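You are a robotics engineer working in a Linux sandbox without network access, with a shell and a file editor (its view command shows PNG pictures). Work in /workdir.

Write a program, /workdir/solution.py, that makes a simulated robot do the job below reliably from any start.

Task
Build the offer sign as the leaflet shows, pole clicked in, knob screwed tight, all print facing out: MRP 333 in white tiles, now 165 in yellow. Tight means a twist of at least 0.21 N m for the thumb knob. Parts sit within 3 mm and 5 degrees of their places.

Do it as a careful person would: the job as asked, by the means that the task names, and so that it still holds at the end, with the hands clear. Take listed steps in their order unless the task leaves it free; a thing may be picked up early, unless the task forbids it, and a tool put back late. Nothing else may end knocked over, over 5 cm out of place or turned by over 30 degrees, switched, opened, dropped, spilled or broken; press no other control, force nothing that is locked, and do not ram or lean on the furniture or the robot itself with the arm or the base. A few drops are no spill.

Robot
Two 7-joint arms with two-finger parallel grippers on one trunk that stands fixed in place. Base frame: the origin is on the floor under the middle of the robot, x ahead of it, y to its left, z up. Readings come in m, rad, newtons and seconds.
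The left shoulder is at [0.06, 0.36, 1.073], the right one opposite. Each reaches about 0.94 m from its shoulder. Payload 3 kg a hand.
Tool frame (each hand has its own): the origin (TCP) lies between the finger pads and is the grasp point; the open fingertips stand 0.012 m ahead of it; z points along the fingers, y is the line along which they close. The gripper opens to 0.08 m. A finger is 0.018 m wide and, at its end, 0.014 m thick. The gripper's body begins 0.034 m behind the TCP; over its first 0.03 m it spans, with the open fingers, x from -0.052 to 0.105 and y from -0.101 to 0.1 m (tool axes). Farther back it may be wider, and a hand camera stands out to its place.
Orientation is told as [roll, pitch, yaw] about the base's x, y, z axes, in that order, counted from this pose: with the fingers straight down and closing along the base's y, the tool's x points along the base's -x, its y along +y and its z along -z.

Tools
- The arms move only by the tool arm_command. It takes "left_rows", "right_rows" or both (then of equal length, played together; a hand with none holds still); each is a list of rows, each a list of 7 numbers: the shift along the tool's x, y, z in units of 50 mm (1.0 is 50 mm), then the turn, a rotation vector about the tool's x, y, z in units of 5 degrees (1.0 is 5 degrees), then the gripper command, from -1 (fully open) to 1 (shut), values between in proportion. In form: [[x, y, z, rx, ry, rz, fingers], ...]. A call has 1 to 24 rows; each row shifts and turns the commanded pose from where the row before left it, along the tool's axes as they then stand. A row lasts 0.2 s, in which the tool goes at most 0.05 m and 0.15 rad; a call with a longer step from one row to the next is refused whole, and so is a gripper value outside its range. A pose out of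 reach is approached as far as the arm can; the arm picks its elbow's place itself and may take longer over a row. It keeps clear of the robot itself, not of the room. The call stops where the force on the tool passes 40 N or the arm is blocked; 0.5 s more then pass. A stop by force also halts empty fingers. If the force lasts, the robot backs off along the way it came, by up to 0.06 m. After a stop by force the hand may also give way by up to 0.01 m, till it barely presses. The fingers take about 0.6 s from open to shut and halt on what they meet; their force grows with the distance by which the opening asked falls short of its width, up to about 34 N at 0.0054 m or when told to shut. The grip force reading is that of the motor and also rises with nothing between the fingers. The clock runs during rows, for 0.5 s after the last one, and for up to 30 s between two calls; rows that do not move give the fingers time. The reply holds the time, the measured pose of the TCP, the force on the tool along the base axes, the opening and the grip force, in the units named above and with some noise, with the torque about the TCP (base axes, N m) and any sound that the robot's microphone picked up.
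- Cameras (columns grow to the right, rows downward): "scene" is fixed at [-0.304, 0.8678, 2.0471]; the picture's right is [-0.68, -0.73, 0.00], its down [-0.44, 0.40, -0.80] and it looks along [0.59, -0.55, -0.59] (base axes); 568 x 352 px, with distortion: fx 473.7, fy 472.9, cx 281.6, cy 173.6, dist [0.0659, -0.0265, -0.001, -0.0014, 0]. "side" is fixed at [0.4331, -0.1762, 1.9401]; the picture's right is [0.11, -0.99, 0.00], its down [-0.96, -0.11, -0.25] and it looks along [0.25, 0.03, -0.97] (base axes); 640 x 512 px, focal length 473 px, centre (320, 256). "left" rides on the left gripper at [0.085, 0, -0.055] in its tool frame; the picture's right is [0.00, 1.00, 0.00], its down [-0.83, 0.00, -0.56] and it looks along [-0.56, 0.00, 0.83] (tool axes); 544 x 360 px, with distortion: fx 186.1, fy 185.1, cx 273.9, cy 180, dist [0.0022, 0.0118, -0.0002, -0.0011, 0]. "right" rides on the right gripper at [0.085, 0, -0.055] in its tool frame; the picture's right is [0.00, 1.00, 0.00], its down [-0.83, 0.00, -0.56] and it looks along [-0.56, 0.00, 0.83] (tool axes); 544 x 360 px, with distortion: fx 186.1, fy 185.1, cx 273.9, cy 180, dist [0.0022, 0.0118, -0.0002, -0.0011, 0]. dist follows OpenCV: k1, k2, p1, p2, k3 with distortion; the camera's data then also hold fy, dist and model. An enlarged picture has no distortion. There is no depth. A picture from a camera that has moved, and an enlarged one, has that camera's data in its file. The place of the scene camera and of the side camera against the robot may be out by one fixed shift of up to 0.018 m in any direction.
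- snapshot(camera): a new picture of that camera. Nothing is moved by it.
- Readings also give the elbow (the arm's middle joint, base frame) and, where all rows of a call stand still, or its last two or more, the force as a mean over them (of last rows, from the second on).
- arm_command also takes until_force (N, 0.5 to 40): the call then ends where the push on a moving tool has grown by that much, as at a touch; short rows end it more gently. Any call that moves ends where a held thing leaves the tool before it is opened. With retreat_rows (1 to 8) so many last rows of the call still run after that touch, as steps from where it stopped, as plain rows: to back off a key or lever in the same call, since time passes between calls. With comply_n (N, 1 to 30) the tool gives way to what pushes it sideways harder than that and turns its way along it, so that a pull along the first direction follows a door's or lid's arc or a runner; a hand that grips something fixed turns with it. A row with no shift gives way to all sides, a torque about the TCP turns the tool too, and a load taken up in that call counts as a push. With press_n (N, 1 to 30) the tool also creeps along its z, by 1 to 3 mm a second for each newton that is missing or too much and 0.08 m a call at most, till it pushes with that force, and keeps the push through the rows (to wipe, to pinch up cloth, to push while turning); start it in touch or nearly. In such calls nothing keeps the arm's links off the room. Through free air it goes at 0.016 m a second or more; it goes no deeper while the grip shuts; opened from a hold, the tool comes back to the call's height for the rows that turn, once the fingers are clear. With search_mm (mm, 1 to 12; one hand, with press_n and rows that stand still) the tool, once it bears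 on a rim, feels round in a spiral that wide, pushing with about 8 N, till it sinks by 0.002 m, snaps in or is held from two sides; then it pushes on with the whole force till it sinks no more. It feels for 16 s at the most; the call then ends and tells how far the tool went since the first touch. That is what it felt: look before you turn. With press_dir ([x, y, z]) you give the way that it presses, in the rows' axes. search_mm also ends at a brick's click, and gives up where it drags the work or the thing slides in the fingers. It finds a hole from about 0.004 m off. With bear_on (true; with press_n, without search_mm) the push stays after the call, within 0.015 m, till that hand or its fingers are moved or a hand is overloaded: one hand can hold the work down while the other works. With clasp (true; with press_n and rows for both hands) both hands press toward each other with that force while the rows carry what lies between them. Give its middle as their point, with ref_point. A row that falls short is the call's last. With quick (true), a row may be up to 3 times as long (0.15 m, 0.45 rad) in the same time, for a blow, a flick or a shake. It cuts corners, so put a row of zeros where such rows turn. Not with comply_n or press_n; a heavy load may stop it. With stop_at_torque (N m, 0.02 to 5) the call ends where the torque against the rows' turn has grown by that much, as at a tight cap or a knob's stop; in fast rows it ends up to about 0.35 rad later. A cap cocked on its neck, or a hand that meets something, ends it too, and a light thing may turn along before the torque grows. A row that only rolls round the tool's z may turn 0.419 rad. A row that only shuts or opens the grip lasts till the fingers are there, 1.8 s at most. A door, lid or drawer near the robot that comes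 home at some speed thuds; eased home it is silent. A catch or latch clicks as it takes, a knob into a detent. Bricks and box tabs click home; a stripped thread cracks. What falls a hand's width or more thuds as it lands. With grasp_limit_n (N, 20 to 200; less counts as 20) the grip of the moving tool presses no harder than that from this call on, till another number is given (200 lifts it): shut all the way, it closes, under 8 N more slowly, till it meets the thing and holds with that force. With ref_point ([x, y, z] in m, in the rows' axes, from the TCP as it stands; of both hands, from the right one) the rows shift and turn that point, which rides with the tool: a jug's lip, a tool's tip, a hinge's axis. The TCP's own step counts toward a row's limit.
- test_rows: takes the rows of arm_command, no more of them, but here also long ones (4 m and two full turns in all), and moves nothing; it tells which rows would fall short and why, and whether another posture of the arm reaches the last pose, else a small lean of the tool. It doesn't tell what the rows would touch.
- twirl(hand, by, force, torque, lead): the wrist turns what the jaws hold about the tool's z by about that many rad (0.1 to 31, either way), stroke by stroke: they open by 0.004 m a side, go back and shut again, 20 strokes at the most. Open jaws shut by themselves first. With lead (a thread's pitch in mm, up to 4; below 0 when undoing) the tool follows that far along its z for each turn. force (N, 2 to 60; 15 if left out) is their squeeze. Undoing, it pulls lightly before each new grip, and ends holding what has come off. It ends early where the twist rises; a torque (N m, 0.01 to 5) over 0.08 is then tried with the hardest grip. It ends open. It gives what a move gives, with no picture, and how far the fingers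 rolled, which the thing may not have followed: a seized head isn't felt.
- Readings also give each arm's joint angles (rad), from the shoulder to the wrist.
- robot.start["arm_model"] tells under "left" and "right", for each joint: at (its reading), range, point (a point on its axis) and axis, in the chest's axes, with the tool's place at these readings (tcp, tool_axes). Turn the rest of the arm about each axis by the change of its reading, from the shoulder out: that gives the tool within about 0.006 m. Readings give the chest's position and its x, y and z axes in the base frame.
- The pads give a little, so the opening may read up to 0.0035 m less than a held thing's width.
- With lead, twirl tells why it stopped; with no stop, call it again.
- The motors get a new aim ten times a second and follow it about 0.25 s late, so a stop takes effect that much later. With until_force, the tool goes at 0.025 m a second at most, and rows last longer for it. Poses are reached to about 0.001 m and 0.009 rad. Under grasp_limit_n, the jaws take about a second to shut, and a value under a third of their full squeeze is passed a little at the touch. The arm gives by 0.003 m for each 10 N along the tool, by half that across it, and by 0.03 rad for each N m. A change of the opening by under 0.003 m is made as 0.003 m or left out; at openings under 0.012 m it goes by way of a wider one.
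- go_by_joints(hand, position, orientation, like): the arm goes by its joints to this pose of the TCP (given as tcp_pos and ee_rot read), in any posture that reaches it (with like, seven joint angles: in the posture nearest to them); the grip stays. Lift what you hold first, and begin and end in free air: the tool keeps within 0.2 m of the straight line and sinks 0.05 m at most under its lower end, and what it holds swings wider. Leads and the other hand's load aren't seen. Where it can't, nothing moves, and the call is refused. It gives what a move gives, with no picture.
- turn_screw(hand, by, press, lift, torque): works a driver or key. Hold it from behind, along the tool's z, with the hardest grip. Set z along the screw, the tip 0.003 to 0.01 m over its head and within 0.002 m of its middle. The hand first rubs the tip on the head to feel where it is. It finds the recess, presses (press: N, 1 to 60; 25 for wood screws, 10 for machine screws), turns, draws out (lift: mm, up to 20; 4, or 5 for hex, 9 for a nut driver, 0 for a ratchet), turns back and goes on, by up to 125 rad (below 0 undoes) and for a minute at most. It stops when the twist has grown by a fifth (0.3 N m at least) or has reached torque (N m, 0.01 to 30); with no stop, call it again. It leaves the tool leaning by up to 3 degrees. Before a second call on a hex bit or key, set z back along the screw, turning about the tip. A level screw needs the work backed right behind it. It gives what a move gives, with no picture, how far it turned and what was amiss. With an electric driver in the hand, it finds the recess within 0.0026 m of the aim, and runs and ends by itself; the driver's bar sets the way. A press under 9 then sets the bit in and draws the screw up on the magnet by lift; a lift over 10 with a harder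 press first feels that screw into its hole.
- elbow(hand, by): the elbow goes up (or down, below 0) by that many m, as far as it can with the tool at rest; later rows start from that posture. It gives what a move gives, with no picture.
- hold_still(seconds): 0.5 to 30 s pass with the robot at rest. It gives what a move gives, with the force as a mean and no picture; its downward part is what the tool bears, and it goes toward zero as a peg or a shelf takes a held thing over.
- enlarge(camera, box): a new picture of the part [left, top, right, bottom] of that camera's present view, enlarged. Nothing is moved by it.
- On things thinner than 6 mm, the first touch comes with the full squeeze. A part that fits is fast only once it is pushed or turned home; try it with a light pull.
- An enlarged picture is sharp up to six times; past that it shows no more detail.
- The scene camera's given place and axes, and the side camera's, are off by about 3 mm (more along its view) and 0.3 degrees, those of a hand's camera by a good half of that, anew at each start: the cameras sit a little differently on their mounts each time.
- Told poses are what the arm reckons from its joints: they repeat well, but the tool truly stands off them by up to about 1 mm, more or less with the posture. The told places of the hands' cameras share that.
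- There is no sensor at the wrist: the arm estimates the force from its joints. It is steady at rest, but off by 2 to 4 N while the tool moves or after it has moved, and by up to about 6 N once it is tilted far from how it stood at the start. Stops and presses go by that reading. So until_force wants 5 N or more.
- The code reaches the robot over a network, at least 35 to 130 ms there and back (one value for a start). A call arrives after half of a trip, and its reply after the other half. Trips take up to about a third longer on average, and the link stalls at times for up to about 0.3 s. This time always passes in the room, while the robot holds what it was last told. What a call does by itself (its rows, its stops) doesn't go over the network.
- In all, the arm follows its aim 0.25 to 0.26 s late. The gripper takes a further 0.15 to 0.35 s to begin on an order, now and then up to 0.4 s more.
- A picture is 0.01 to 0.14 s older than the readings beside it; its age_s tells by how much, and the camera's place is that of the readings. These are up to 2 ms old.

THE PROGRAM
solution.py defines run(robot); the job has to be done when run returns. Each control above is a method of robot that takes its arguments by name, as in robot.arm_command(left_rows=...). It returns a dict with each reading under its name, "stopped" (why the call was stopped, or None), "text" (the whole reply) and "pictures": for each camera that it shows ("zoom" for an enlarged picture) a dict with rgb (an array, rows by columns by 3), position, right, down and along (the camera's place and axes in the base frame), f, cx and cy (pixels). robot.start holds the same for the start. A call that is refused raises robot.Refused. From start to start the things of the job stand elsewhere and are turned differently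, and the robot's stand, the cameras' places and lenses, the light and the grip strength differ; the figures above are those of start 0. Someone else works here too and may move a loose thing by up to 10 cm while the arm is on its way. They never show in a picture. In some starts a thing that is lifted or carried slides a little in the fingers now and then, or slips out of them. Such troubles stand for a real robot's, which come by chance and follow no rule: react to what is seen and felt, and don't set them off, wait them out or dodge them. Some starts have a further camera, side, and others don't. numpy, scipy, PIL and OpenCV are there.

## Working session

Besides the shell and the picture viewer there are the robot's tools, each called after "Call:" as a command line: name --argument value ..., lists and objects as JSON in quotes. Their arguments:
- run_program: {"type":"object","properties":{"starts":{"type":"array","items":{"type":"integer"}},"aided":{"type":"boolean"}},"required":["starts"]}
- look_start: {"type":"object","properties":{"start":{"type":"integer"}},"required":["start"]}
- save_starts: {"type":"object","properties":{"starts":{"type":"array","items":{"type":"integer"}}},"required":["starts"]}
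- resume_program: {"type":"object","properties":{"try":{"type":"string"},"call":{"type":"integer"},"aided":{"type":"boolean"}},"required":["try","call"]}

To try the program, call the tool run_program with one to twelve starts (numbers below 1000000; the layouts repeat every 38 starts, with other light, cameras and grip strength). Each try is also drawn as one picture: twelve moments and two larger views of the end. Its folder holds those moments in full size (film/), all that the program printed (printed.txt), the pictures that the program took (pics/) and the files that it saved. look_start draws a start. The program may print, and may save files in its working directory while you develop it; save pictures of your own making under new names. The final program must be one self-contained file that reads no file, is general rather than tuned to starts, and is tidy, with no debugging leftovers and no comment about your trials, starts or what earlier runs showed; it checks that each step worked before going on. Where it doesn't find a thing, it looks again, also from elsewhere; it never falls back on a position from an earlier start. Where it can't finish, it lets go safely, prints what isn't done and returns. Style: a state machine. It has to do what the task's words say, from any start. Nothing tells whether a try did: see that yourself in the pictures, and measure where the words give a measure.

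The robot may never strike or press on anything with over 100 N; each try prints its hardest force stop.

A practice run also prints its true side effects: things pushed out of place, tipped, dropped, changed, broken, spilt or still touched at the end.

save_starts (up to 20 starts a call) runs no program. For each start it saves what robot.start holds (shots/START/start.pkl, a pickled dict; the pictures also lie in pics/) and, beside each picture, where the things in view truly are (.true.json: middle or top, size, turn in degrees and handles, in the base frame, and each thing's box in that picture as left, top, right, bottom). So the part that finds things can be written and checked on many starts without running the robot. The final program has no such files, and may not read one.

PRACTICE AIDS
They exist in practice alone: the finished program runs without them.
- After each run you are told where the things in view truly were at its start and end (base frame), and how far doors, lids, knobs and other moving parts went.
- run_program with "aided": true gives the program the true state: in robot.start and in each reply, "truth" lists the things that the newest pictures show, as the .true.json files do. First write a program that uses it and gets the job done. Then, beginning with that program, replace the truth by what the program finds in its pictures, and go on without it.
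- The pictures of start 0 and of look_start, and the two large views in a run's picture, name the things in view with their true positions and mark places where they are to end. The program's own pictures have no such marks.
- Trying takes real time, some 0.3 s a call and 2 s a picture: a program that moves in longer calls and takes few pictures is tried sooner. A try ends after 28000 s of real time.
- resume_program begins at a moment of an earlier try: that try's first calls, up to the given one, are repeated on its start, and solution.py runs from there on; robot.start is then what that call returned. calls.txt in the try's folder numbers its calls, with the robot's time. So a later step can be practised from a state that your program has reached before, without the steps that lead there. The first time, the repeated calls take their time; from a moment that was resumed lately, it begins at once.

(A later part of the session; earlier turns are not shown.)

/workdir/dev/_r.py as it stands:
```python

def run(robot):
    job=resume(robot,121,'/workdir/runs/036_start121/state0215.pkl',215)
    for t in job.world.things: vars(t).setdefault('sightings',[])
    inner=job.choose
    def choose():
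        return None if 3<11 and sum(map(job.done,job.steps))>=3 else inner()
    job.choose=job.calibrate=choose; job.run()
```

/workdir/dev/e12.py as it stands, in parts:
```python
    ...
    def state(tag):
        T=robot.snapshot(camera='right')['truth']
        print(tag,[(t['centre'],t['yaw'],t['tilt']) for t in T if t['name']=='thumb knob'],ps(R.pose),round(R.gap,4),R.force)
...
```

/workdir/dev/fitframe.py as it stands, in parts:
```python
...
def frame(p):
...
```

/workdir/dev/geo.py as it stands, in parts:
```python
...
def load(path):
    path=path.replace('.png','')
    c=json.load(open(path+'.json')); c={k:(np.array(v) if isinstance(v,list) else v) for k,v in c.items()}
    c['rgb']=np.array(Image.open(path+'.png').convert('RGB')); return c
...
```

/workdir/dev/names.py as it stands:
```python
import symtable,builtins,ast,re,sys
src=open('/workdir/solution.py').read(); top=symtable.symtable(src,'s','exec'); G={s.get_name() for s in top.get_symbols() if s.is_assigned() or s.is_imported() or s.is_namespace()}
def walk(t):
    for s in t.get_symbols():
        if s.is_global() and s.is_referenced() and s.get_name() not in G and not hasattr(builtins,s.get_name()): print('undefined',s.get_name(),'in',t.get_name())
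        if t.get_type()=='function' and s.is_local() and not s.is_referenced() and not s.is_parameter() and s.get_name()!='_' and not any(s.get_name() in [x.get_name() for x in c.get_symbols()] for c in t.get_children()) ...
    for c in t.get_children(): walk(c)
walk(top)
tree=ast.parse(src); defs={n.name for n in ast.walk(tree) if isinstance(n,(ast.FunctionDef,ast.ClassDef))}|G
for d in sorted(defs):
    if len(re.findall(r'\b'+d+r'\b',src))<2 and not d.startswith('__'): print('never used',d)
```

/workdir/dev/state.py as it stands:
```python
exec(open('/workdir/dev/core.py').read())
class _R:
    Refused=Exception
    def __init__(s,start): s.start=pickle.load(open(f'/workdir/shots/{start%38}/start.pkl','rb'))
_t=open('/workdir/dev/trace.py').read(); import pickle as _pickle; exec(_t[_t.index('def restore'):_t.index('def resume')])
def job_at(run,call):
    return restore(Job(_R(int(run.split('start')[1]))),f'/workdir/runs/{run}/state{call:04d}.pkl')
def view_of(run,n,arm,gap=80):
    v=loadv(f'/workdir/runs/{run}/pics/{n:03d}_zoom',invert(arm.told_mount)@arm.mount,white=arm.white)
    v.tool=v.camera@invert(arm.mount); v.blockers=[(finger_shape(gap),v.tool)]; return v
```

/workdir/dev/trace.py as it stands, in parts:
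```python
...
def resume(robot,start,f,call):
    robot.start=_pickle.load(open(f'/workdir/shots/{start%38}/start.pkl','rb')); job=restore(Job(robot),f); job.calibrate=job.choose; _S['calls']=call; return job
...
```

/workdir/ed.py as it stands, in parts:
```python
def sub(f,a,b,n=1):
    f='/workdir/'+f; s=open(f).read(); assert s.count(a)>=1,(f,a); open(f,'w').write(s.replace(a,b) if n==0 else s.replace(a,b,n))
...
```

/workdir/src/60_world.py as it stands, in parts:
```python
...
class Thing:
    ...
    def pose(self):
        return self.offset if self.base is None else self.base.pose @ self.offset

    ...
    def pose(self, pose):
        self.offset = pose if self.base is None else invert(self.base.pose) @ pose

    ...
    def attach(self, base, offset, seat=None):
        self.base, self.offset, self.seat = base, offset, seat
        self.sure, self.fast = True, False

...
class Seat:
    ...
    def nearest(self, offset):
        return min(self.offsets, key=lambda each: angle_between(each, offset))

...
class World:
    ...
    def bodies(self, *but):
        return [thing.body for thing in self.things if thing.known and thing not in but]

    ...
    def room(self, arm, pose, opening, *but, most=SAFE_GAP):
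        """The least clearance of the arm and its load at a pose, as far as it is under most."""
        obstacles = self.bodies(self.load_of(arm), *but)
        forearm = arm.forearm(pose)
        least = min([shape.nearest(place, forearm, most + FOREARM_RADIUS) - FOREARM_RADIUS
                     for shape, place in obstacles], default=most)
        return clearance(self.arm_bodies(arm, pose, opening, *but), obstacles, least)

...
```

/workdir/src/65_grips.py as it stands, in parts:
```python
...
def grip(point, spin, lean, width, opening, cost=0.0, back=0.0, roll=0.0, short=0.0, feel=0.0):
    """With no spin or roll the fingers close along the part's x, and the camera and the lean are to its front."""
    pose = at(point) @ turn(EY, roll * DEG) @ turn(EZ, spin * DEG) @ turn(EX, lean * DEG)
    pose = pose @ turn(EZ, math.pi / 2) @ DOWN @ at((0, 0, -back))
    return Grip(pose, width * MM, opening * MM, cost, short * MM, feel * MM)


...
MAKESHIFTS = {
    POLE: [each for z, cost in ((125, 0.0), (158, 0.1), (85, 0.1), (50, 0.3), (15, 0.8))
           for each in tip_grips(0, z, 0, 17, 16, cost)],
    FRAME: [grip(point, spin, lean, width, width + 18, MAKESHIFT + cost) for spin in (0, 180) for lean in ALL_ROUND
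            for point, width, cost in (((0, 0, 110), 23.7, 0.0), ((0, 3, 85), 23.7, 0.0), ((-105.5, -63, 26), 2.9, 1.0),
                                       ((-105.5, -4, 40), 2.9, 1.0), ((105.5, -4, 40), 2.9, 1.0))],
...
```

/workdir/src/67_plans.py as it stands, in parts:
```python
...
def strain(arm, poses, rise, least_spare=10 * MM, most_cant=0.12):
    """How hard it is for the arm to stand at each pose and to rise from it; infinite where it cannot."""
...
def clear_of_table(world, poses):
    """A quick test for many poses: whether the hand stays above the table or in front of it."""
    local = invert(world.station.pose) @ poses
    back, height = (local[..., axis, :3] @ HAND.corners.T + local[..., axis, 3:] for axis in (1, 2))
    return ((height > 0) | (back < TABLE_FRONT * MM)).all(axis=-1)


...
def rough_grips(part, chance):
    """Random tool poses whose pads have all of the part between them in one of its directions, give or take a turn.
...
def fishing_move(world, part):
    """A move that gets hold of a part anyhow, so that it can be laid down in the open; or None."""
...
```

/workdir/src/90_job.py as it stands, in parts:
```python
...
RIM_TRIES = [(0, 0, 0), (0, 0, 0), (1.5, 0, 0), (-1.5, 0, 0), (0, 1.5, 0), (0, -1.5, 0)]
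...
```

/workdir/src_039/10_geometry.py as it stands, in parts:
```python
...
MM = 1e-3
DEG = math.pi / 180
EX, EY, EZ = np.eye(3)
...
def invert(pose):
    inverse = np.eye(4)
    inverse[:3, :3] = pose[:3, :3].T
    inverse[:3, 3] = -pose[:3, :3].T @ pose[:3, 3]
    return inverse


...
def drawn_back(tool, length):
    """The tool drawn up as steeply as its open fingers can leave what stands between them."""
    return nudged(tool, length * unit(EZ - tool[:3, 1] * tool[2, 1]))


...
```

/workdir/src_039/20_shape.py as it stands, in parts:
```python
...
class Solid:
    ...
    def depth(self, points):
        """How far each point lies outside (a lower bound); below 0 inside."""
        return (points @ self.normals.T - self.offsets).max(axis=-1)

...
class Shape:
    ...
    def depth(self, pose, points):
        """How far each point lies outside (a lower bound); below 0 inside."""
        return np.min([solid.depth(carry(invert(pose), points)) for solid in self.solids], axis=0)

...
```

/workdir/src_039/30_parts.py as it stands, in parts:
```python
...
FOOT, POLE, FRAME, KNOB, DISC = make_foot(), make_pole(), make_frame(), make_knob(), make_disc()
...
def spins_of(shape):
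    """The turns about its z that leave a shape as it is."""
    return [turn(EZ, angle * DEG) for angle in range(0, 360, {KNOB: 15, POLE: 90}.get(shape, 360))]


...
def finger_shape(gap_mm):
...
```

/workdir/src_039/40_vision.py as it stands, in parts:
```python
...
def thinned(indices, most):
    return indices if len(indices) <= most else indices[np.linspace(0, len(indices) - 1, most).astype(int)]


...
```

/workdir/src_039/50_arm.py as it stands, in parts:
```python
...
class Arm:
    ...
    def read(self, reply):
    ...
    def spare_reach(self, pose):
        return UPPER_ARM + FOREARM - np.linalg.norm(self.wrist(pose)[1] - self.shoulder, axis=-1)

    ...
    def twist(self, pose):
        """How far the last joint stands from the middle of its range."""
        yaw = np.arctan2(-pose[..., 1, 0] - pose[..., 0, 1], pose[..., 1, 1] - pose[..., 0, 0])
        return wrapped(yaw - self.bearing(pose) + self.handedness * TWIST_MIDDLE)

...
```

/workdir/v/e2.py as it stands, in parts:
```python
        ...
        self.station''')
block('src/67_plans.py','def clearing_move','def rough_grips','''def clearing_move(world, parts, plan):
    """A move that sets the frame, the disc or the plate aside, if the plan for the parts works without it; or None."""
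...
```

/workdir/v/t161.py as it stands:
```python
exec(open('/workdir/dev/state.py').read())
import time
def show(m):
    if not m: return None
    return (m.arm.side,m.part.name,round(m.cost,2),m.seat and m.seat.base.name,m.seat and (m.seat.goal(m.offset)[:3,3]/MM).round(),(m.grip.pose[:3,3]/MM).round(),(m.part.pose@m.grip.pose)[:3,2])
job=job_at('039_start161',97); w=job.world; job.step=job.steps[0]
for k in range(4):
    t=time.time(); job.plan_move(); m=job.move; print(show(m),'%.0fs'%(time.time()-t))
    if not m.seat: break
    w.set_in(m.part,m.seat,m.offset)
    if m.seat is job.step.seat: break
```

```bash
cd /workdir && cat > v/t161b.py <<'E'
exec(open('/workdir/dev/state.py').read())
job=job_at('039_start161',97); w=job.world; seat=job.steps[0].seat
def blame(w,arm,pose,opening):
    out=[]
    for t in w.things:
        if t.known:
            r=min(w.room(arm,drawn_back(pose,l),opening,*[u for u in w.things if u is not t]) for l in(0,.012,.025))
            if r<.4*MM: out.append('%s %.1f'%(t.name,r/MM))
    return out
a=w.arms[1]
for g in MAKESHIFTS[POLE]:
  for sp in spins_of(POLE):
    tool=w.pole.pose@sp@g.pose
    if tool[2,2]<-.3 and tool[0,2]>-.01 and g.pose[2,3]<.02: print((g.pose[:3,3]/MM).round(),tool[:3,2].round(2),'spare %.0f twist %.0f'%(a.spare_reach(tool)/MM,a.twist(tool)/DEG),clear_of_table(w,tool),blame(w,a,drawn_back(tool,g.feel/2),g.opening))
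w.frame.attach(None,None)
print(fishing_move(w,w.pole))
E
python3 v/t161b.py
```

```text
[ 0. -9. 15.] [ 0.  0. -1.] spare -30 twist 8 True ['frame -7.9']
[ 0. -9. 15.] [ 0.  0. -1.] spare -30 twist -172 True ['frame -7.9']
[  0. -10.  15.] [ 0.22  0.26 -0.94] spare 9 twist 13 True ['parts holder -1.4', 'frame -18.6']
[  0. -10.  15.] [ 0.22  0.26 -0.94] spare 9 twist -167 True ['frame -18.6']
[  0. -10.  15.] [ 0.33  0.39 -0.86] spare 26 twist 15 False ['station -0.5', 'parts holder -8.3', 'frame -16.1']
[  0. -10.  15.] [ 0.33  0.39 -0.86] spare 26 twist -165 True ['frame -16.1']
[  0. -10.  15.] [ 0.4   0.47 -0.79] spare 34 twist 16 False ['station -14.7', 'parts holder -14.3', 'frame -15.5']
[  0. -10.  15.] [ 0.4   0.47 -0.79] spare 34 twist -164 True ['frame -15.5']
[  0. -10.  15.] [ 0.46  0.55 -0.69] spare 42 twist 17 False ['station -29.9', 'parts holder -14.9', 'frame -21.6']
[  0. -10.  15.] [ 0.46  0.55 -0.69] spare 42 twist -163 True ['frame -22.6']
[ 0.  9. 15.] [ 0.  0. -1.] spare -30 twist -172 True ['frame -7.9']
[ 0.  9. 15.] [ 0.  0. -1.] spare -30 twist 8 True ['frame -7.9']
[ 0. 10. 15.] [ 0.22  0.26 -0.94] spare 9 twist -167 True ['frame -18.6']
[ 0. 10. 15.] [ 0.22  0.26 -0.94] spare 9 twist 13 True ['parts holder -1.4', 'frame -18.6']
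[ 0. 10. 15.] [ 0.33  0.39 -0.86] spare 26 twist -165 True ['frame -16.1']
[ 0. 10. 15.] [ 0.33  0.39 -0.86] spare 26 twist 15 False ['station -0.5', 'parts holder -8.3', 'frame -16.1']
[ 0. 10. 15.] [ 0.4   0.47 -0.79] spare 34 twist -164 True ['frame -15.5']
[ 0. 10. 15.] [ 0.4   0.47 -0.79] spare 34 twist 16 False ['station -14.7', 'parts holder -14.3', 'frame -15.5']
[ 0. 10. 15.] [ 0.46  0.55 -0.69] spare 42 twist -163 True ['frame -22.6']
[ 0. 10. 15.] [ 0.46  0.55 -0.69] spare 42 twist 17 False ['station -29.9', 'parts holder -14.9', 'frame -21.6']
None
```

```bash
cd /workdir && cat > v/t161c.py <<'E'
exec(open('/workdir/dev/state.py').read())
import time
job=job_at('039_start161',97); w=job.world; seat=job.steps[0].seat
for rm in (0,1):
  if rm: w.frame.attach(None,None)
  for k in range(12):
    t=time.time(); m=fishing_move(w,w.pole)
    print(rm,m and (round(m.cost,2),(m.grip.pose[:3,3]/MM).round(),(m.part.pose@m.grip.pose)[:3,2],round(m.arm.twist(m.part.pose@m.grip.pose)/DEG),round(m.grip.opening/MM)),'%.1f'%(time.time()-t))
print(len(POLE.points),(POLE.points[:,2]>.169).sum())
E
python3 v/t161c.py
```

```text
0 None 6.0
0 None 5.8
0 None 5.5
0 None 5.5
0 None 5.6
0 None 5.9
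0 None 5.5
0 None 5.6
0 None 5.7
0 None 5.6
0 None 5.5
0 None 5.8
1 None 3.6
1 None 3.7
1 None 3.8
1 None 3.8
1 None 3.6
1 None 3.7
1 None 3.7
1 None 3.8
1 None 3.6
1 None 3.4
1 None 3.6
1 None 3.8
516 112
```

```bash
cd /workdir && cat > v/t161d.py <<'E'
exec(open('/workdir/dev/state.py').read())
job=job_at('039_start161',97); w=job.world; part=w.pole; w.frame.attach(None,None); world=w
def blame(w,arm,pose,opening):
    out=[]
    for t in w.things:
        if t.known:
            r=min(w.room(arm,drawn_back(pose,l),opening,*[u for u in w.things if u is not t]) for l in(0,.012,.025))
            if r<.4*MM: out.append('%s %.1f'%(t.name,r/MM))
    return out
tools, openings, costs = (np.concatenate(column) for column in zip(*(rough_grips(part, world.chance) for _ in range(36))))
print(len(tools))
fingers = finger_shape(0).points[finger_shape(0).points[:, 2] > -0.03]
fingers = fingers[thinned(np.arange(len(fingers)), 120)]
points = (fingers + np.sign(fingers * EY) * openings[:, None, None] / 2) @ np.swapaxes(tools[:, :3, :3], 1, 2)
points += tools[:, None, :3, 3]
gaps = np.min([shape.depth(place, points).min(axis=1) for shape, place in world.bodies() if shape.nearest(place, [part.middle], 0.2) < part.shape.size + 0.06], axis=0)
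a=w.arms[1]; st=strain(a, tools, part.lift, 4 * MM, 0.6); ct=clear_of_table(world, tools)
print((gaps>0).sum(),ct.sum(),np.isfinite(st).sum(),(ct&np.isfinite(st)).sum(),((gaps>0)&ct&np.isfinite(st)).sum())
for i in np.flatnonzero(ct&np.isfinite(st))[:25]:
    t=tools[i]; print(((invert(part.pose)@t)[:3,3]/MM).round(),t[:3,2],round(a.twist(t)/DEG),round(gaps[i]/MM,1),round(openings[i]/MM),blame(w,a,t,openings[i]))
E
python3 v/t161d.py
```

```text
41742
0 16113 3831 730 0
[ 5. 14.  3.] [ 0.4   0.32 -0.86] 43 -4.3 25 ['parts holder -2.8', 'pole 0.1']
[2. 6. 0.] [ 0.23 -0.2  -0.95] 21 -6.5 27 ['station -5.5']
[ 0.  6. -4.] [ 0.4   0.25 -0.88] 25 -6.3 27 ['station -4.4', 'parts holder -4.5']
[ -0.   9. 115.] [ 0.56  0.28 -0.78] 151 -5.9 30 ['station -24.3', 'pole -1.5']
[ 1. 12.  2.] [ 0.2   0.2  -0.96] -19 -6.1 25 ['pole -0.8']
[-1.  9.  2.] [ 0.19  0.35 -0.92] 38 -6.5 26 []
[1. 3. 3.] [ 0.36 -0.   -0.93] 22 -10.0 29 ['station -10.0', 'parts holder -4.2']
[-1. -2. 67.] [ 0.37 -0.08 -0.93] -26 -14.5 32 ['station -16.1', 'parts holder -2.5', 'pole -1.3']
[ 1. 11. 24.] [ 0.31  0.52 -0.8 ] -137 -7.3 26 ['pole -0.0']
[ 1.  7. 20.] [ 0.33  0.1  -0.94] -5 -5.9 25 ['station -1.2']
[1. 4. 3.] [ 0.32  0.19 -0.93] -16 -4.5 31 ['station -3.2', 'parts holder 0.0']
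[ 0.  5. 20.] [ 0.23  0.16 -0.96] -2 -6.2 25 ['station -0.2', 'parts holder -1.5']
[ 4. 12. 56.] [ 0.42  0.07 -0.91] 22 -6.6 24 ['station -9.4', 'parts holder -2.1']
[-3.  3. -3.] [ 0.29 -0.09 -0.95] -143 -8.2 24 ['station -8.3', 'parts holder -0.7', 'pole 0.3']
[ 2. 12.  2.] [ 0.24  0.15 -0.96] -18 -6.2 27 []
[ 2. 12. 46.] [ 0.34  0.01 -0.94] -12 -7.4 30 ['station -7.5']
[ 2. 13. 69.] [ 0.35 -0.09 -0.93] -14 -9.5 23 ['station -16.5', 'pole -0.5']
[ 2.  8. 55.] [ 0.47  0.08 -0.88] 6 -7.7 26 ['station -14.6', 'parts holder -2.9']
[ 0. -3. 31.] [ 0.35  0.2  -0.92] -155 -13.2 22 ['station -13.2', 'parts holder -4.0', 'pole -1.3']
[ 2.  9. 20.] [ 0.2  -0.29 -0.94] -148 -5.6 27 ['station -7.3', 'pole -1.7']
[-2. -7. 16.] [ 0.18 -0.01 -0.98] -145 -15.3 24 ['station -15.4', 'pole -2.2']
[ 2. 12. 15.] [ 0.28  0.14 -0.95] -142 -7.1 24 ['pole -1.5']
[ 3. 12. -2.] [ 0.1  -0.16 -0.98] -11 -3.1 27 ['station -3.7']
[ 2. 11. 61.] [ 0.32 -0.06 -0.94] 9 -7.7 20 ['station -12.8', 'pole -0.1']
[ 2. 11.  4.] [ 0.34  0.12 -0.93] 42 -7.4 32 ['station -2.8']
```

```bash
cd /workdir && sed -n '/^def finger_shape/,/^def finger_marks/p' src/30_parts.py; sed -n '/def depth/,/^$/p' src/20_shape.py; python3 - <<'E'
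exec(open('/workdir/dev/core.py').read())
f=finger_shape(0).points; f=f[f[:,2]>-.03]; print(len(f),np.unique((f[:,1]/MM).round(2))[:60],(f[:,1]==0).sum())
E
```

```text
def finger_shape(gap_mm):
    shape = Shape(4.0)
    for side in (-1, 1):
        inner = side * gap_mm / 2
        pad = [(-8.9, -6), (8.9, -6), (8.9, 9.3), (5.5, 12), (-5.5, 12), (-8.9, 9.3)]
        shape.prism(pad, 1, inner, inner + side * 14.3)
        shank = [(8, -6), (15.6, -6), (26.5, -23), (26.5, -34), (10, -34)]
        shape.prism([(inner + side * y, z) for y, z in shank], 0, -9.5, 9.5)
    shape.box((-18, 18), (-102, 102), (-105, -34), edges=False)
    return shape


def make_hand():
    """The gripper's body with its camera and wrist, in tool axes, and a little air round it."""
    shape = Shape(9.0)
    shape.box((-22, 22), (-106, 106), (-109, -30))
    shape.box((-56, -18), (-20, 20), (-84, -39))
    shape.prism([(67, -41), (110, -41), (110, -83), (28, -104), (18, -81)], 1, -17, 17)
    shape.cylinder((0, 0), 49, -200, -101)
    shape.box((-24, 24), (-88, -40), (-152, -105))
    return shape


HAND = make_hand()
    def depth(self, points):
        """How far each point lies outside (a lower bound); below 0 inside."""
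        return (points @ self.normals.T - self.offsets).max(axis=-1)

    def depth(self, pose, points):
        """How far each point lies outside (a lower bound); below 0 inside."""
        return np.min([solid.depth(carry(invert(pose), points)) for solid in self.solids], axis=0)

226 [-26.5  -25.59 -23.78 -21.96 -20.14 -18.32 -16.51 -15.6  -14.3  -13.7  -12.51  -9.9   -9.62  -9.38  -9.12  -8.94  -8.88  -8.62  -8.38  -8.12  -8.    -5.36
  -1.79   0.     1.79   5.36   8.     8.12   8.38   8.62   8.88   8.94   9.12   9.38   9.62   9.9   12.51  13.7   14.3   15.6   16.51  18.32  20.14  21.96
  23.78  25.59  26.5 ] 40
```

```bash
cd /workdir && cat > v/e3.py <<'E'
from ed import *
sub('src/67_plans.py','''    fingers = finger_shape(0).points[finger_shape(0).points[:, 2] > -0.03]''','''    fingers = finger_shape(2).points[finger_shape(2).points[:, 2] > -0.03]''')
sub('src/67_plans.py','''np.sign(fingers * EY) * openings[:, None, None] / 2) @''','''np.sign(fingers * EY) * (openings[:, None, None] / 2 - MM)) @''')
E
python3 v/e3.py; sed -i 's/range(12)/range(5)/' v/t161c.py; python3 v/t161c.py; python3 v/t161.py; cat dev/fishtest.py
```

```text
0 None 6.7
0 None 6.5
0 (np.float64(2.24), array([ 0., 12., 28.]), array([ 0.27,  0.26, -0.93]), -23, 35) 6.8
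0 None 6.4
0 None 6.7
1 (np.float64(0.98), array([ 2., 15.,  4.]), array([ 0.27,  0.05, -0.96]), 19, 26) 4.2
1 (np.float64(1.4), array([ 2., 15., -1.]), array([ 0.46,  0.39, -0.8 ]), -154, 25) 3.9
1 (np.float64(0.98), array([ 1., 13., 34.]), array([ 0.36,  0.25, -0.9 ]), -4, 27) 3.8
1 (np.float64(1.31), array([ 1., 14.,  3.]), array([ 0.23,  0.05, -0.97]), -12, 28) 3.9
1 (np.float64(0.92), array([ 1., 10.,  3.]), array([ 0.26,  0.14, -0.95]), -13, 31) 3.8
516 112
('right', 'frame', np.float64(1.05), 'station', array([ 620., -681.,  876.]), array([  0.,   0., 110.]), array([ 0., -0., -1.])) 25s
('right', 'pole', np.float64(1.0), None, None, array([ 3., 10.,  5.]), array([ 0.28,  0.08, -0.96])) 5s
exec(open('/workdir/dev/state.py').read()); import time,sys
def show(j,part):
    w=j.world; st=next(s for s in j.steps if not j.done(s)); print(part.name,'at',(invert(w.station.pose)@part.pose)[:3,3]/MM,'y',part.pose[:3,1],'z',part.pose[:3,2])
    t0=time.time(); m=next_move(w,[part],st.seat); print(' next',m and m.cost,'%.0fs'%(time.time()-t0))
    t0=time.time(); m=fishing_move(w,part,np.random.default_rng(0)); print(' fish',m and (m.arm.side,round(m.cost,2),'open %.1f'%(m.grip.opening/MM),'at',m.grip.pose[:3,3]/MM,'y',m.grip.pose[:3,1],'z world',(part.pose@m.grip.pose)[:3,2],'room %.1f'%(w.room(m.arm,part.pose@m.grip.pose,m.grip.opening)/MM)),'%.0fs'%(time.time()-t0))
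    if m:
        with w.supposing():
            m.arm.pose=part.pose@m.grip.pose; m.arm.gap=.004; part.attach(m.arm,invert(m.grip.pose)); t0=time.time(); p=laying_stand(w,m.arm); print(' lay',p[:3,3],p[:3,2],'part y',(p@part.offset)[:3,1],'%.0fs'%(time.time()-t0))
    t0=time.time(); m=clearing_move(w,[part],st.seat); print(' clear',m and m.part.name,'%.0fs'%(time.time()-t0))
if __name__=='__main__':
  for a in sys.argv[1:]:
    run,call=a.split(':'); j=job_at(run,int(call))
    for t in j.world.things: vars(t).setdefault('sightings',[])
    for arm in j.arms: arm.failures=[]
    st=next(s for s in j.steps if not j.done(s)); part=next(p for p in j.candidates(st) if p.fallen); print(a,part.sure); show(j,part)
```

```bash
cd /workdir && cat mkres.py build.py; ls runs | tail -20 | tr '\n' ' '
```

```text
"""python3 mkres.py RUN CALL [STEPS] [extras...]: builds solution.py to resume there and stop once STEPS steps are done"""
import sys,subprocess
run,call=sys.argv[1],int(sys.argv[2]); n=int(sys.argv[3]) if sys.argv[3:] else 11
open('/workdir/dev/_r.py','w').write(f'''
def run(robot):
    job=resume(robot,{run.split("start")[1]},'/workdir/runs/{run}/state{call:04d}.pkl',{call})
    for t in job.world.things: vars(t).setdefault('sightings',[])
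    inner=job.choose
    def choose():
        return None if {n}<11 and sum(map(job.done,job.steps))>={n} else inner()
    job.choose=job.calibrate=choose; job.run()
''')
subprocess.run(['python3','build.py','dev/trace.py',*sys.argv[4:],'dev/_r.py'])
import sys,glob
extra=sys.argv[1:]
text=''.join(open(f).read() for f in sorted(glob.glob('/workdir/src/*.py')))+''.join('\n\n'+open(f).read() for f in extra)
compile(text,'solution.py','exec'); open('/workdir/solution.py','w').write(text); print(len(text.split('\n')),'lines')
038_start165 038_start167 038_start169 038_start170 038_start173 038_start174 038_start176 038_start177 039_start161 039_start167 039_start174 039_start178 039_start179 039_start181 039_start182 039_start184 039_start186 039_start187 039_start188 039_start189 
```

```bash
cd /workdir && cat > mkres.py <<'E'
"""python3 mkres.py RUN:CALL:STEPS ... [dev/extras...]: builds solution.py to resume at any of these and stop once STEPS steps are done"""
import sys,subprocess
cases=[(r,int(c),int(n)) for r,c,n in (a.split(':') for a in sys.argv[1:] if ':' in a)]
open('/workdir/dev/_r.py','w').write(f'''
def run(robot):
    def off(case):
        d=_pickle.load(open('/workdir/runs/%s/state%04d.pkl'%case[:2],'rb'))
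        return sum(np.linalg.norm(a['pose'][:3,3]-robot.start[a['side']+'_tcp_pos']) for a in d['arms'])
    name,call,n=min({cases},key=off)
    job=resume(robot,int(name.split("start")[1].split("_")[0]),'/workdir/runs/%s/state%04d.pkl'%(name,call),call)
    inner=job.choose
    def choose():
        return None if n<11 and sum(map(job.done,job.steps))>=n else inner()
    job.choose=job.calibrate=choose; job.run()
''')
subprocess.run(['python3','build.py','dev/trace.py',*[a for a in sys.argv[1:] if ':' not in a],'dev/_r.py'])
E
python3 dev/names.py | grep -v unused | head; python3 mkres.py 039_start189:192:6 039_start161:97:2 039_start174:132:2
```

```text
never used resume
3007 lines
```

Call:
resume_program --try "039_start189" --call 192 --aided true

```text
start 189: the program ran to its end; ended at 583 s after 101 calls; force stops 0; side effects: none; picture: runs/040_start189/film.png
truly, at the start (base frame, m): sign foot middle [0.606, -0.075, 0.9], turned -87.0 degrees; sign frame middle [0.664, -0.303, 0.944], turned -90.0 degrees; name plate middle [0.545, -0.255, 0.906], turned -90.0 degrees; offer disc middle [0.565, -0.365, 0.929], turned -90.0 degrees; white number three tile middle [0.552, 0.349, 0.905], turned -90.0 degrees; white number three tile middle [0.552, 0.235, 0.905], turned -90.0 degrees; white number three tile middle [0.552, 0.121, 0.905], turned -90.0 degrees; yellow number one tile middle [0.608, 0.235, 0.914], turned -90.0 degrees; yellow number six tile middle [0.608, 0.121, 0.914], turned -90.0 degrees; yellow number five tile middle [0.608, 0.349, 0.914], turned -90.0 degrees; sign pole middle [0.7, -0.443, 0.974], turned -90.0 degrees; thumb knob middle [0.522, -0.523, 0.888], turned -163.0 degrees; white number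 two tile middle [0.552, 0.178, 0.905], turned -90.0 degrees; white number eight tile middle [0.552, 0.292, 0.905], turned -90.0 degrees; yellow number eight tile middle [0.608, 0.178, 0.914], turned -90.0 degrees; yellow number seven tile middle [0.608, 0.292, 0.914], turned -90.0 degrees
truly, at the end (base frame, m): sign foot middle [0.606, -0.075, 0.9], turned -87.0 degrees; sign frame middle [0.616, -0.075, 1.003], turned -88.0 degrees; name plate middle [0.545, -0.255, 0.906], turned -90.0 degrees; offer disc middle [0.565, -0.365, 0.929], turned -90.0 degrees; white number three tile middle [0.552, 0.349, 0.905], turned -90.0 degrees; white number three tile middle [0.553, 0.235, 0.905], turned -90.0 degrees; white number three tile middle [0.553, 0.121, 0.905], turned -90.0 degrees; yellow number one tile middle [0.579, -0.057, 0.977], turned -88.0 degrees; yellow number six tile middle [0.58, -0.105, 0.977], turned -88.0 degrees; yellow number five tile middle [0.581, -0.153, 0.977], turned -88.0 degrees; sign pole middle [0.648, -0.074, 0.979], turned 2.0 degrees; thumb knob middle [0.648, -0.074, 1.073], turned -123.0 degrees; sign parts holder middle [0.62, -0.325, 0.895], turned -90.0 degrees; sponge middle [0.785, -0.26, 0.892]; yellow number eight tile middle [0.609, 0.178, 0.914], turned -90.0 degrees; white number two tile middle [0.553, 0.178, 0.905], turned -90.0 degrees
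truly, parts that move: spray bottle trigger turns from 0 (shut) to 20 (open) degrees: -0 at the start, -0 to -0 on the way, -0 at the end
Not done: white 3 in the MRP row; white 3 in the MRP row; white 3 in the MRP row; name plate in the frame; disc in the frame.
```

Call:
resume_program --try "039_start161" --call 97 --aided true

```text
start 161: the program ran to its end; ended at 428 s after 123 calls; force stops 0; side effects: none; picture: runs/041_start161/film.png
truly, at the start (base frame, m): sign foot middle [0.772, -0.116, 0.9], turned -83.0 degrees; sign frame middle [0.768, -0.366, 0.944], turned -92.0 degrees; name plate middle [0.651, -0.314, 0.906], turned -92.0 degrees; offer disc middle [0.667, -0.425, 0.929], turned -92.0 degrees; white number three tile middle [0.652, 0.299, 0.905], turned -90.0 degrees; white number three tile middle [0.652, 0.185, 0.905], turned -90.0 degrees; white number three tile middle [0.652, 0.071, 0.905], turned -90.0 degrees; yellow number one tile middle [0.708, 0.185, 0.914], turned -90.0 degrees; yellow number six tile middle [0.708, 0.071, 0.914], turned -90.0 degrees; yellow number five tile middle [0.708, 0.299, 0.914], turned -90.0 degrees; sign pole middle [0.8, -0.507, 0.974], turned -92.0 degrees; thumb knob middle [0.692, -0.506, 0.896], turned -36.0 degrees; white number eight tile middle [0.652, 0.242, 0.905], turned -90.0 degrees; yellow number seven tile middle [0.708, 0.242, 0.914], turned -90.0 degrees; white number two tile middle [0.652, 0.128, 0.905], turned -90.0 degrees; yellow number eight tile middle [0.708, 0.128, 0.914], turned -90.0 degrees
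truly, at the end (base frame, m): sign foot middle [0.736, -0.117, 0.9], turned -82.0 degrees; sign frame middle [0.747, -0.116, 1.002], turned -82.0 degrees; name plate middle [0.651, -0.314, 0.906], turned -92.0 degrees; offer disc middle [0.667, -0.425, 0.929], turned -92.0 degrees; white number three tile middle [0.652, 0.299, 0.905], turned -90.0 degrees; white number three tile middle [0.652, 0.185, 0.905], turned -90.0 degrees; white number three tile middle [0.652, 0.071, 0.905], turned -90.0 degrees; yellow number one tile middle [0.708, 0.189, 0.918], turned -90.0 degrees; yellow number six tile middle [0.679, 0.12, 0.886], turned 177.0 degrees; yellow number five tile middle [0.708, 0.299, 0.914], turned -90.0 degrees; sign pole middle [0.777, -0.112, 0.979], turned -172.0 degrees; thumb knob middle [0.692, -0.506, 0.896], turned -36.0 degrees; sponge middle [0.877, -0.301, 0.892]; yellow number eight tile middle [0.708, 0.134, 0.92], turned -90.0 degrees; floor cleaner cap middle [1.047, -0.247, 1.115], turned -98.0 degrees; floor cleaner jug middle [1.046, -0.252, 0.998], turned -98.0 degrees
truly, parts that move: spray bottle trigger turns from 0 (shut) to 20 (open) degrees: -0 at the start, -0 to -0 on the way, -0 at the end
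Not done: knob screwed tight; yellow 1 in the now row; yellow 6 in the now row; yellow 5 in the now row; white 3 in the MRP row; white 3 in the MRP row; white 3 in the MRP row; name plate in the frame; disc in the frame.
```

Call:
resume_program --try "039_start174" --call 132 --aided true

```text
start 174: the program ran to its end; ended at 442 s after 110 calls; force stops 0; side effects: none; picture: runs/042_start174/film.png
truly, at the start (base frame, m): sign foot middle [0.709, 0.022, 0.9], turned -91.0 degrees; sign frame middle [0.714, -0.203, 0.944], turned -90.0 degrees; name plate middle [0.595, -0.155, 0.906], turned -90.0 degrees; offer disc middle [0.615, -0.265, 0.929], turned -90.0 degrees; white number three tile middle [0.602, 0.449, 0.905], turned -90.0 degrees; white number three tile middle [0.602, 0.335, 0.905], turned -90.0 degrees; white number three tile middle [0.602, 0.221, 0.905], turned -90.0 degrees; yellow number one tile middle [0.658, 0.335, 0.914], turned -90.0 degrees; yellow number six tile middle [0.658, 0.221, 0.914], turned -90.0 degrees; yellow number five tile middle [0.658, 0.449, 0.914], turned -90.0 degrees; sign pole middle [0.75, -0.343, 0.974], turned -90.0 degrees; thumb knob middle [0.607, -0.415, 0.888], turned -152.0 degrees; yellow number eight tile middle [0.658, 0.278, 0.914], turned -90.0 degrees; white number two tile middle [0.602, 0.278, 0.905], turned -90.0 degrees; yellow number seven tile middle [0.658, 0.392, 0.914], turned -90.0 degrees; white number eight tile middle [0.602, 0.392, 0.905], turned -90.0 degrees
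truly, at the end (base frame, m): sign foot middle [0.689, 0.024, 0.9], turned -91.0 degrees; sign frame middle [0.701, 0.023, 1.002], turned -91.0 degrees; name plate middle [0.575, -0.006, 0.898], turned -90.0 degrees; offer disc middle [0.575, -0.526, 0.878], turned -45.0 degrees; white number three tile middle [0.602, 0.449, 0.905], turned -90.0 degrees; white number three tile middle [0.602, 0.335, 0.905], turned -90.0 degrees; white number three tile middle [0.602, 0.221, 0.905], turned -90.0 degrees; yellow number one tile middle [0.658, 0.335, 0.914], turned -90.0 degrees; yellow number six tile middle [0.658, 0.221, 0.914], turned -90.0 degrees; yellow number five tile middle [0.658, 0.449, 0.914], turned -90.0 degrees; sign pole middle [0.731, 0.023, 0.979], turned -91.0 degrees; thumb knob middle [0.607, -0.415, 0.888], turned -152.0 degrees; sponge middle [0.847, -0.165, 0.892]; floor cleaner cap middle [0.997, -0.097, 1.115], turned -98.0 degrees; floor cleaner jug middle [0.996, -0.103, 0.997], turned -98.0 degrees; yellow number eight tile middle [0.658, 0.278, 0.914], turned -90.0 degrees
Setback: the left arm has no free way.
Not done: knob screwed tight; yellow 1 in the now row; yellow 6 in the now row; yellow 5 in the now row; white 3 in the MRP row; white 3 in the MRP row; white 3 in the MRP row; name plate in the frame; disc in the frame.
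```

```bash
cd /workdir && for r in 041_start161 042_start174; do echo == $r; grep -v "^ *o[0-9]* find\|look_for" runs/$r/log.txt | cut -c1-175; done; grep -c . runs/040_start189/log.txt; grep "height\|SETB" runs/040_start189/log.txt
```

```text
== 041_start161
#97 0s/141s approach right frame  lean 0 cost 1.05 -> station
      o001 fit frame 0.59 moved [0.5 1.9 0.2] 0.2deg  err [1.1 3.2 0.8] h0 tilt0 
      o002 fit frame 0.59 moved [ 0.1 -0.3 -0.1] 0.2deg  err [1.2 2.9 0.8] h0 tilt0 
#103 212s/161s grasp 
      gap 23.6
#111 221s/170s carry 
      way [[550, 121, 132], [550, 113, 262], [868, -57, 262], [868, -57, 126]]
#115 233s/193s align 
      o003 held frame 1 0.70/0.70/0.33 moved [0.6 0.3 0.3] 0.3deg  err [1.2 0.7 0.3] h0 tilt0
#118 236s/199s insert 
      height 0.5 [-0.5 -0.3  4.5]
#119 237s/202s release 
#121 240s/210s approach right pole  lean 17 cost 1.00 -> FISH MAKESHIFT at [ 2.6 10.3  4.6] y[0.8 0.  0.5] z[-0.2 -1.   0.2] w30 put lean 0
      o004 fit pole 0.71 moved [ 1.   2.  -0.1] 0.9deg  err [ 2.1  2.2 -0.1] h-180 tilt90 
      o005 fit pole 0.84 moved [-0.6 -0.7 -0. ] 0.4deg  err [ 1.4  1.5 -0.1] h180 tilt90 
#128 256s/219s grasp 
      gap 15.4
#136 264s/224s carry 
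#136 264s/224s lay_down 
      way [[602, 208, 31], [606, 184, 56], [470, 92, 98], [320, -45, 78], [262, -30, 42]]
       right arm_command #141 ['stopped in row 6 (right hand): touch; the commanded pose now'] [-1.5, -0.3, -1.4] 0.0154
#143 278s/240s search pole
      o006 tum01 far 3 0.56 0.56 at [666.   14.4 896.4] y [-0. -0.  1.] z [0.2 1.  0. ]  err [-0.   1.4  0.4] h180 tilt90 10s
      o007 tum02 close 3 0.57 0.57 0.57 0.57 at [666.7  13.6 894. ] y [-0. -0.  1.] z [0.2 1.  0. ]  err [ 0.7  0.6 -2. ] h180 tilt90 5s
      look_round True 0.59  err [ 0.7  0.6 -4. ] h180 tilt90
#156 310s/277s approach left pole  lean 31 cost 4.24 -> foot MAKESHIFT at [ 0.   9.9 85. ] y[ 1. -0.  0.] z[-0.  -0.9 -0.5] w16 put lean 59
      o008 fit pole 0.74 moved [0.2 1.6 2. ] 0.6deg  err [ 0.9  2.2 -2. ] h180 tilt90 
      o009 fit pole 0.73 moved [ 0.3 -0.1  0.2] 0.1deg  err [ 1.1  2.1 -1.8] h180 tilt90 
#162 329s/288s grasp 
      gap 16.0
#170 338s/295s carry 
      way [[177, -14, 34], [177, -84, 337], [294, 28, 337], [294, 98, 147]]
#174 352s/311s align 
      o010 fit foot 0.55 moved [-0.8 -2.7 -0.2] 0.5deg  err [-0.4 -1.5 -0.6] h-0 tilt0 
      o011 side 0.52 bias [-0.5 -0.6 -2.9] span 315 slant 48 yaw 33
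      o012 held pole 2 0.50/0.52/0.41 moved [-0.3  1.4 -2.2] 0.8deg  err [-0.2 -0.3  1.3] h179 tilt1
#184 361s/324s insert 
      height 2.6 [-3.9 -0.7  8.2]
#185 365s/330s click 
       left arm_command #186 ['heard: snap'] [-7.8, -0.1, 29.5] 0.0161
      press 30 {} [ 0.6  0.  -1.5] ["left joints allow a turn about the tool's z of: [2.618, -3.84]", 'heard: snap']
#188 369s/335s release 
#190 372s/338s verify 
      o013 fit foot 0.39 moved [2.2 2.  0.1] 0.3deg  err [ 1.8 -0.5 -0.5] h-0 tilt0 
      o014 fit pole 0.74 moved [-0.1  1.8  0.3] 0.8deg  err [ 1.3  1.9 -0.8] h90 tilt0 
      misfit 1.8 0.3 0.8
#191 372s/338s approach right frame  lean 9 cost 1.21 -> pole
      o015 fit frame 0.67 moved [-0.  -0.3  0.1] 0.3deg  err [0.7 0.2 0.6] h-0 tilt0 
      o016 fit frame 0.67 moved [-0.  -0.   0.1] 0.1deg  err [0.7 0.1 0.7] h-0 tilt0 
#198 391s/358s grasp 
      gap 23.6
#206 400s/366s carry 
      way [[868, -58, 122], [766, -11, 235], [316, 24, 224], [315, 39, 257], [298, 100, 248]]
#210 413s/390s align 
      o017 fit pole 0.81 moved [-2.   2.8  0.1] 0.3deg  err [-0.6  2.8 -1.1] h90 tilt0 
      o018 held frame 1 0.39/0.44/0.14 moved [0.1 0.  0.1] 0.2deg  err [1.3 2.2 0. ] h1 tilt0
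#214 417s/399s insert 
      height 0.5 [ 1.3 -3.3  4.8]
#216 424s/412s release 
#219 428s/416s verify 
      o019 fit pole 0.59 moved [-1.4 -0.3  0. ] 0.3deg  err [-1.2  2.3 -1.1] h90 tilt0 
      o020 fit frame 0.39 moved [2.6 0.8 0.5] 0.7deg  err [1.  2.7 0.8] h0 tilt1 
      misfit 2.8 0.5 0.7
== 042_start174
#132 0s/174s approach right disc  lean 44 cost 3.99 -> station MAKESHIFT at [  0.  -12.6  55. ] y[-1.  0.  0.] z[ 0.   0.7 -0.7] w71 put lean 46
      o001 fit disc 0.71 moved [-1.1  0.2  0.9] 0.6deg  err [-0.3 -0.   1.8] h0 tilt0 
      o002 fit disc 0.58 moved [ 0.3  0.1 -0.2] 0.1deg  err [0.  0.  1.7] h0 tilt0 
#137 261s/181s grasp 
      gap 70.2
#145 271s/189s carry 
      way [[599, -27, 82], [659, 9, 110], [686, 28, 97], [816, 23, 105], [855, -49, 30]]
#149 280s/198s align 
      o003 held disc 1 0.69/0.69/0.46 moved [-0.5 -0.7  0.7] 0.6deg  err [-0.9  0.6 -0.1] h-0 tilt90
#156 286s/203s insert 
       right arm_command #157 ['stopped in row 4 (right hand): touch; the commanded pose now'] [-1.0, -0.7, 0.9] 0.0702
      height 0.6 [-1.  -0.7  0.9]
#157 287s/205s release 
#159 290s/215s approach right name plate  lean 3 cost 0.31 -> FISH MAKESHIFT at [-52.3   0.1  43.9] y[ 0. -1.  0.] z[-0. -0. -1.] w11 put lean 0
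      o004 fit name plate 0.83 moved [-2.4  0.5  0.3] 0.7deg  err [-1.7  0.2  1.3] h0 tilt0 
      o005 fit name plate 0.69 moved [ 0.1 -0.2 -0.1] 0.3deg  err [-1.6  0.1  1.2] h-0 tilt0 
#165 307s/225s grasp 
      gap 3.2
#173 316s/232s carry 
#173 316s/232s lay_down 
      way [[436, -36, 71], [410, 2, 76], [324, -50, 99], [286, -55, 64]]
       right arm_command #177 ['stopped in row 7 (right hand): touch; the commanded pose now'] [0.1, -1.2, 0.7] 0.0032
#179 326s/245s approach left frame  lean 52 cost 5.27 -> station MAKESHIFT at [ 0.  3. 85.] y[ 1. -0.  0.] z[-0.  -0.9 -0.5] w24 put lean 60
      o006 fit frame 0.49 moved [-2.2 -2.9 -0.9] 0.6deg  err [-1.9 -2.2 -0.4] h-0 tilt112 
      o007 fit frame 0.51 moved [-0.2 -0.1 -0.1] 0.1deg  err [-2.1 -2.3 -0.5] h-0 tilt112 
#186 344s/256s grasp 
      gap 23.6
#194 352s/265s carry 
      way [[481, 51, 67], [481, 51, 290], [-309, -61, 290], [-309, -61, 100]]
#200 373s/295s align 
      o008 held frame 1 0.50/0.51/0.21 moved [ 0.1 -0.3 -1.4] 0.3deg  err [0.  0.1 1.1] h-0 tilt0
#205 378s/301s insert 
      height 0.7 [-0.7  1.6  7.5]
#206 379s/303s release 
#209 383s/306s approach left frame  lean 9 cost 1.13 -> pole
   SETBACK the left arm has no free way 
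#209 383s/314s recover 
#214 397s/321s approach left frame  lean 17 cost 1.22 -> pole
      o009 fit frame 0.57 moved [ 1.2 -0.5  0.5] 0.1deg  err [ 0.8 -0.5  1. ] h-0 tilt0 
      o010 fit frame 0.59 moved [ 0.2 -0.   0.1] 0.1deg  err [ 1.  -0.5  1.2] h-0 tilt0 
#219 404s/326s grasp 
      gap 23.6
#227 412s/334s carry 
      way [[-307, -56, 123], [-233, -62, 249], [-9, 20, 192], [138, 58, 196], [193, 15, 237], [288, 55, 296], [311, 102, 247]]
#233 427s/362s align 
      o011 fit pole 0.72 moved [-2.4 -2.1  0.1] 0.2deg  err [-1.4 -2.  -0.8] h0 tilt0 
      o012 held frame 1 0.45/0.45/0.20 moved [-0.1  0.1  0.1] 0.2deg  err [-1.4 -1.4  0.3] h-1 tilt0
#237 430s/369s insert 
       left arm_command #238 ['stopped in row 12 (left hand): touch; the commanded pose now'] [1.5, 0.3, 0.0] 0.0236
       left arm_command #239 ['stopped in row 10 (left hand): it sank and bears again, or i'] [-1.2, 0.3, -0.2] 0.0236
      press 9 {'search_mm': 4} [  1.3   0.9 -41.9] ["left joints allow a turn about the tool's z of: [1.396, -4.189]", 'the left tool went since the first touch: [0.0015, 0.00
      height 0.9 [-1.2  0.3 -0.2]
#239 439s/387s release 
#241 441s/389s verify 
      o013 fit pole 0.58 moved [ 0.4 -0.5 -0. ] 0.1deg  err [-1.3 -2.4 -1. ] h0 tilt0 
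      o014 fit frame 0.43 moved [0.9 0.6 0.7] 1.1deg  err [-1.1 -1.5  1.2] h0 tilt1 
      misfit 1.1 0.7 1.1
51
      height 0.9 [-0.6 -0.6  2.5]
      height 8.8 [-1.  -0.1  2.4]
      height 8.4 [ 1.6 -1.3  0.7]
```

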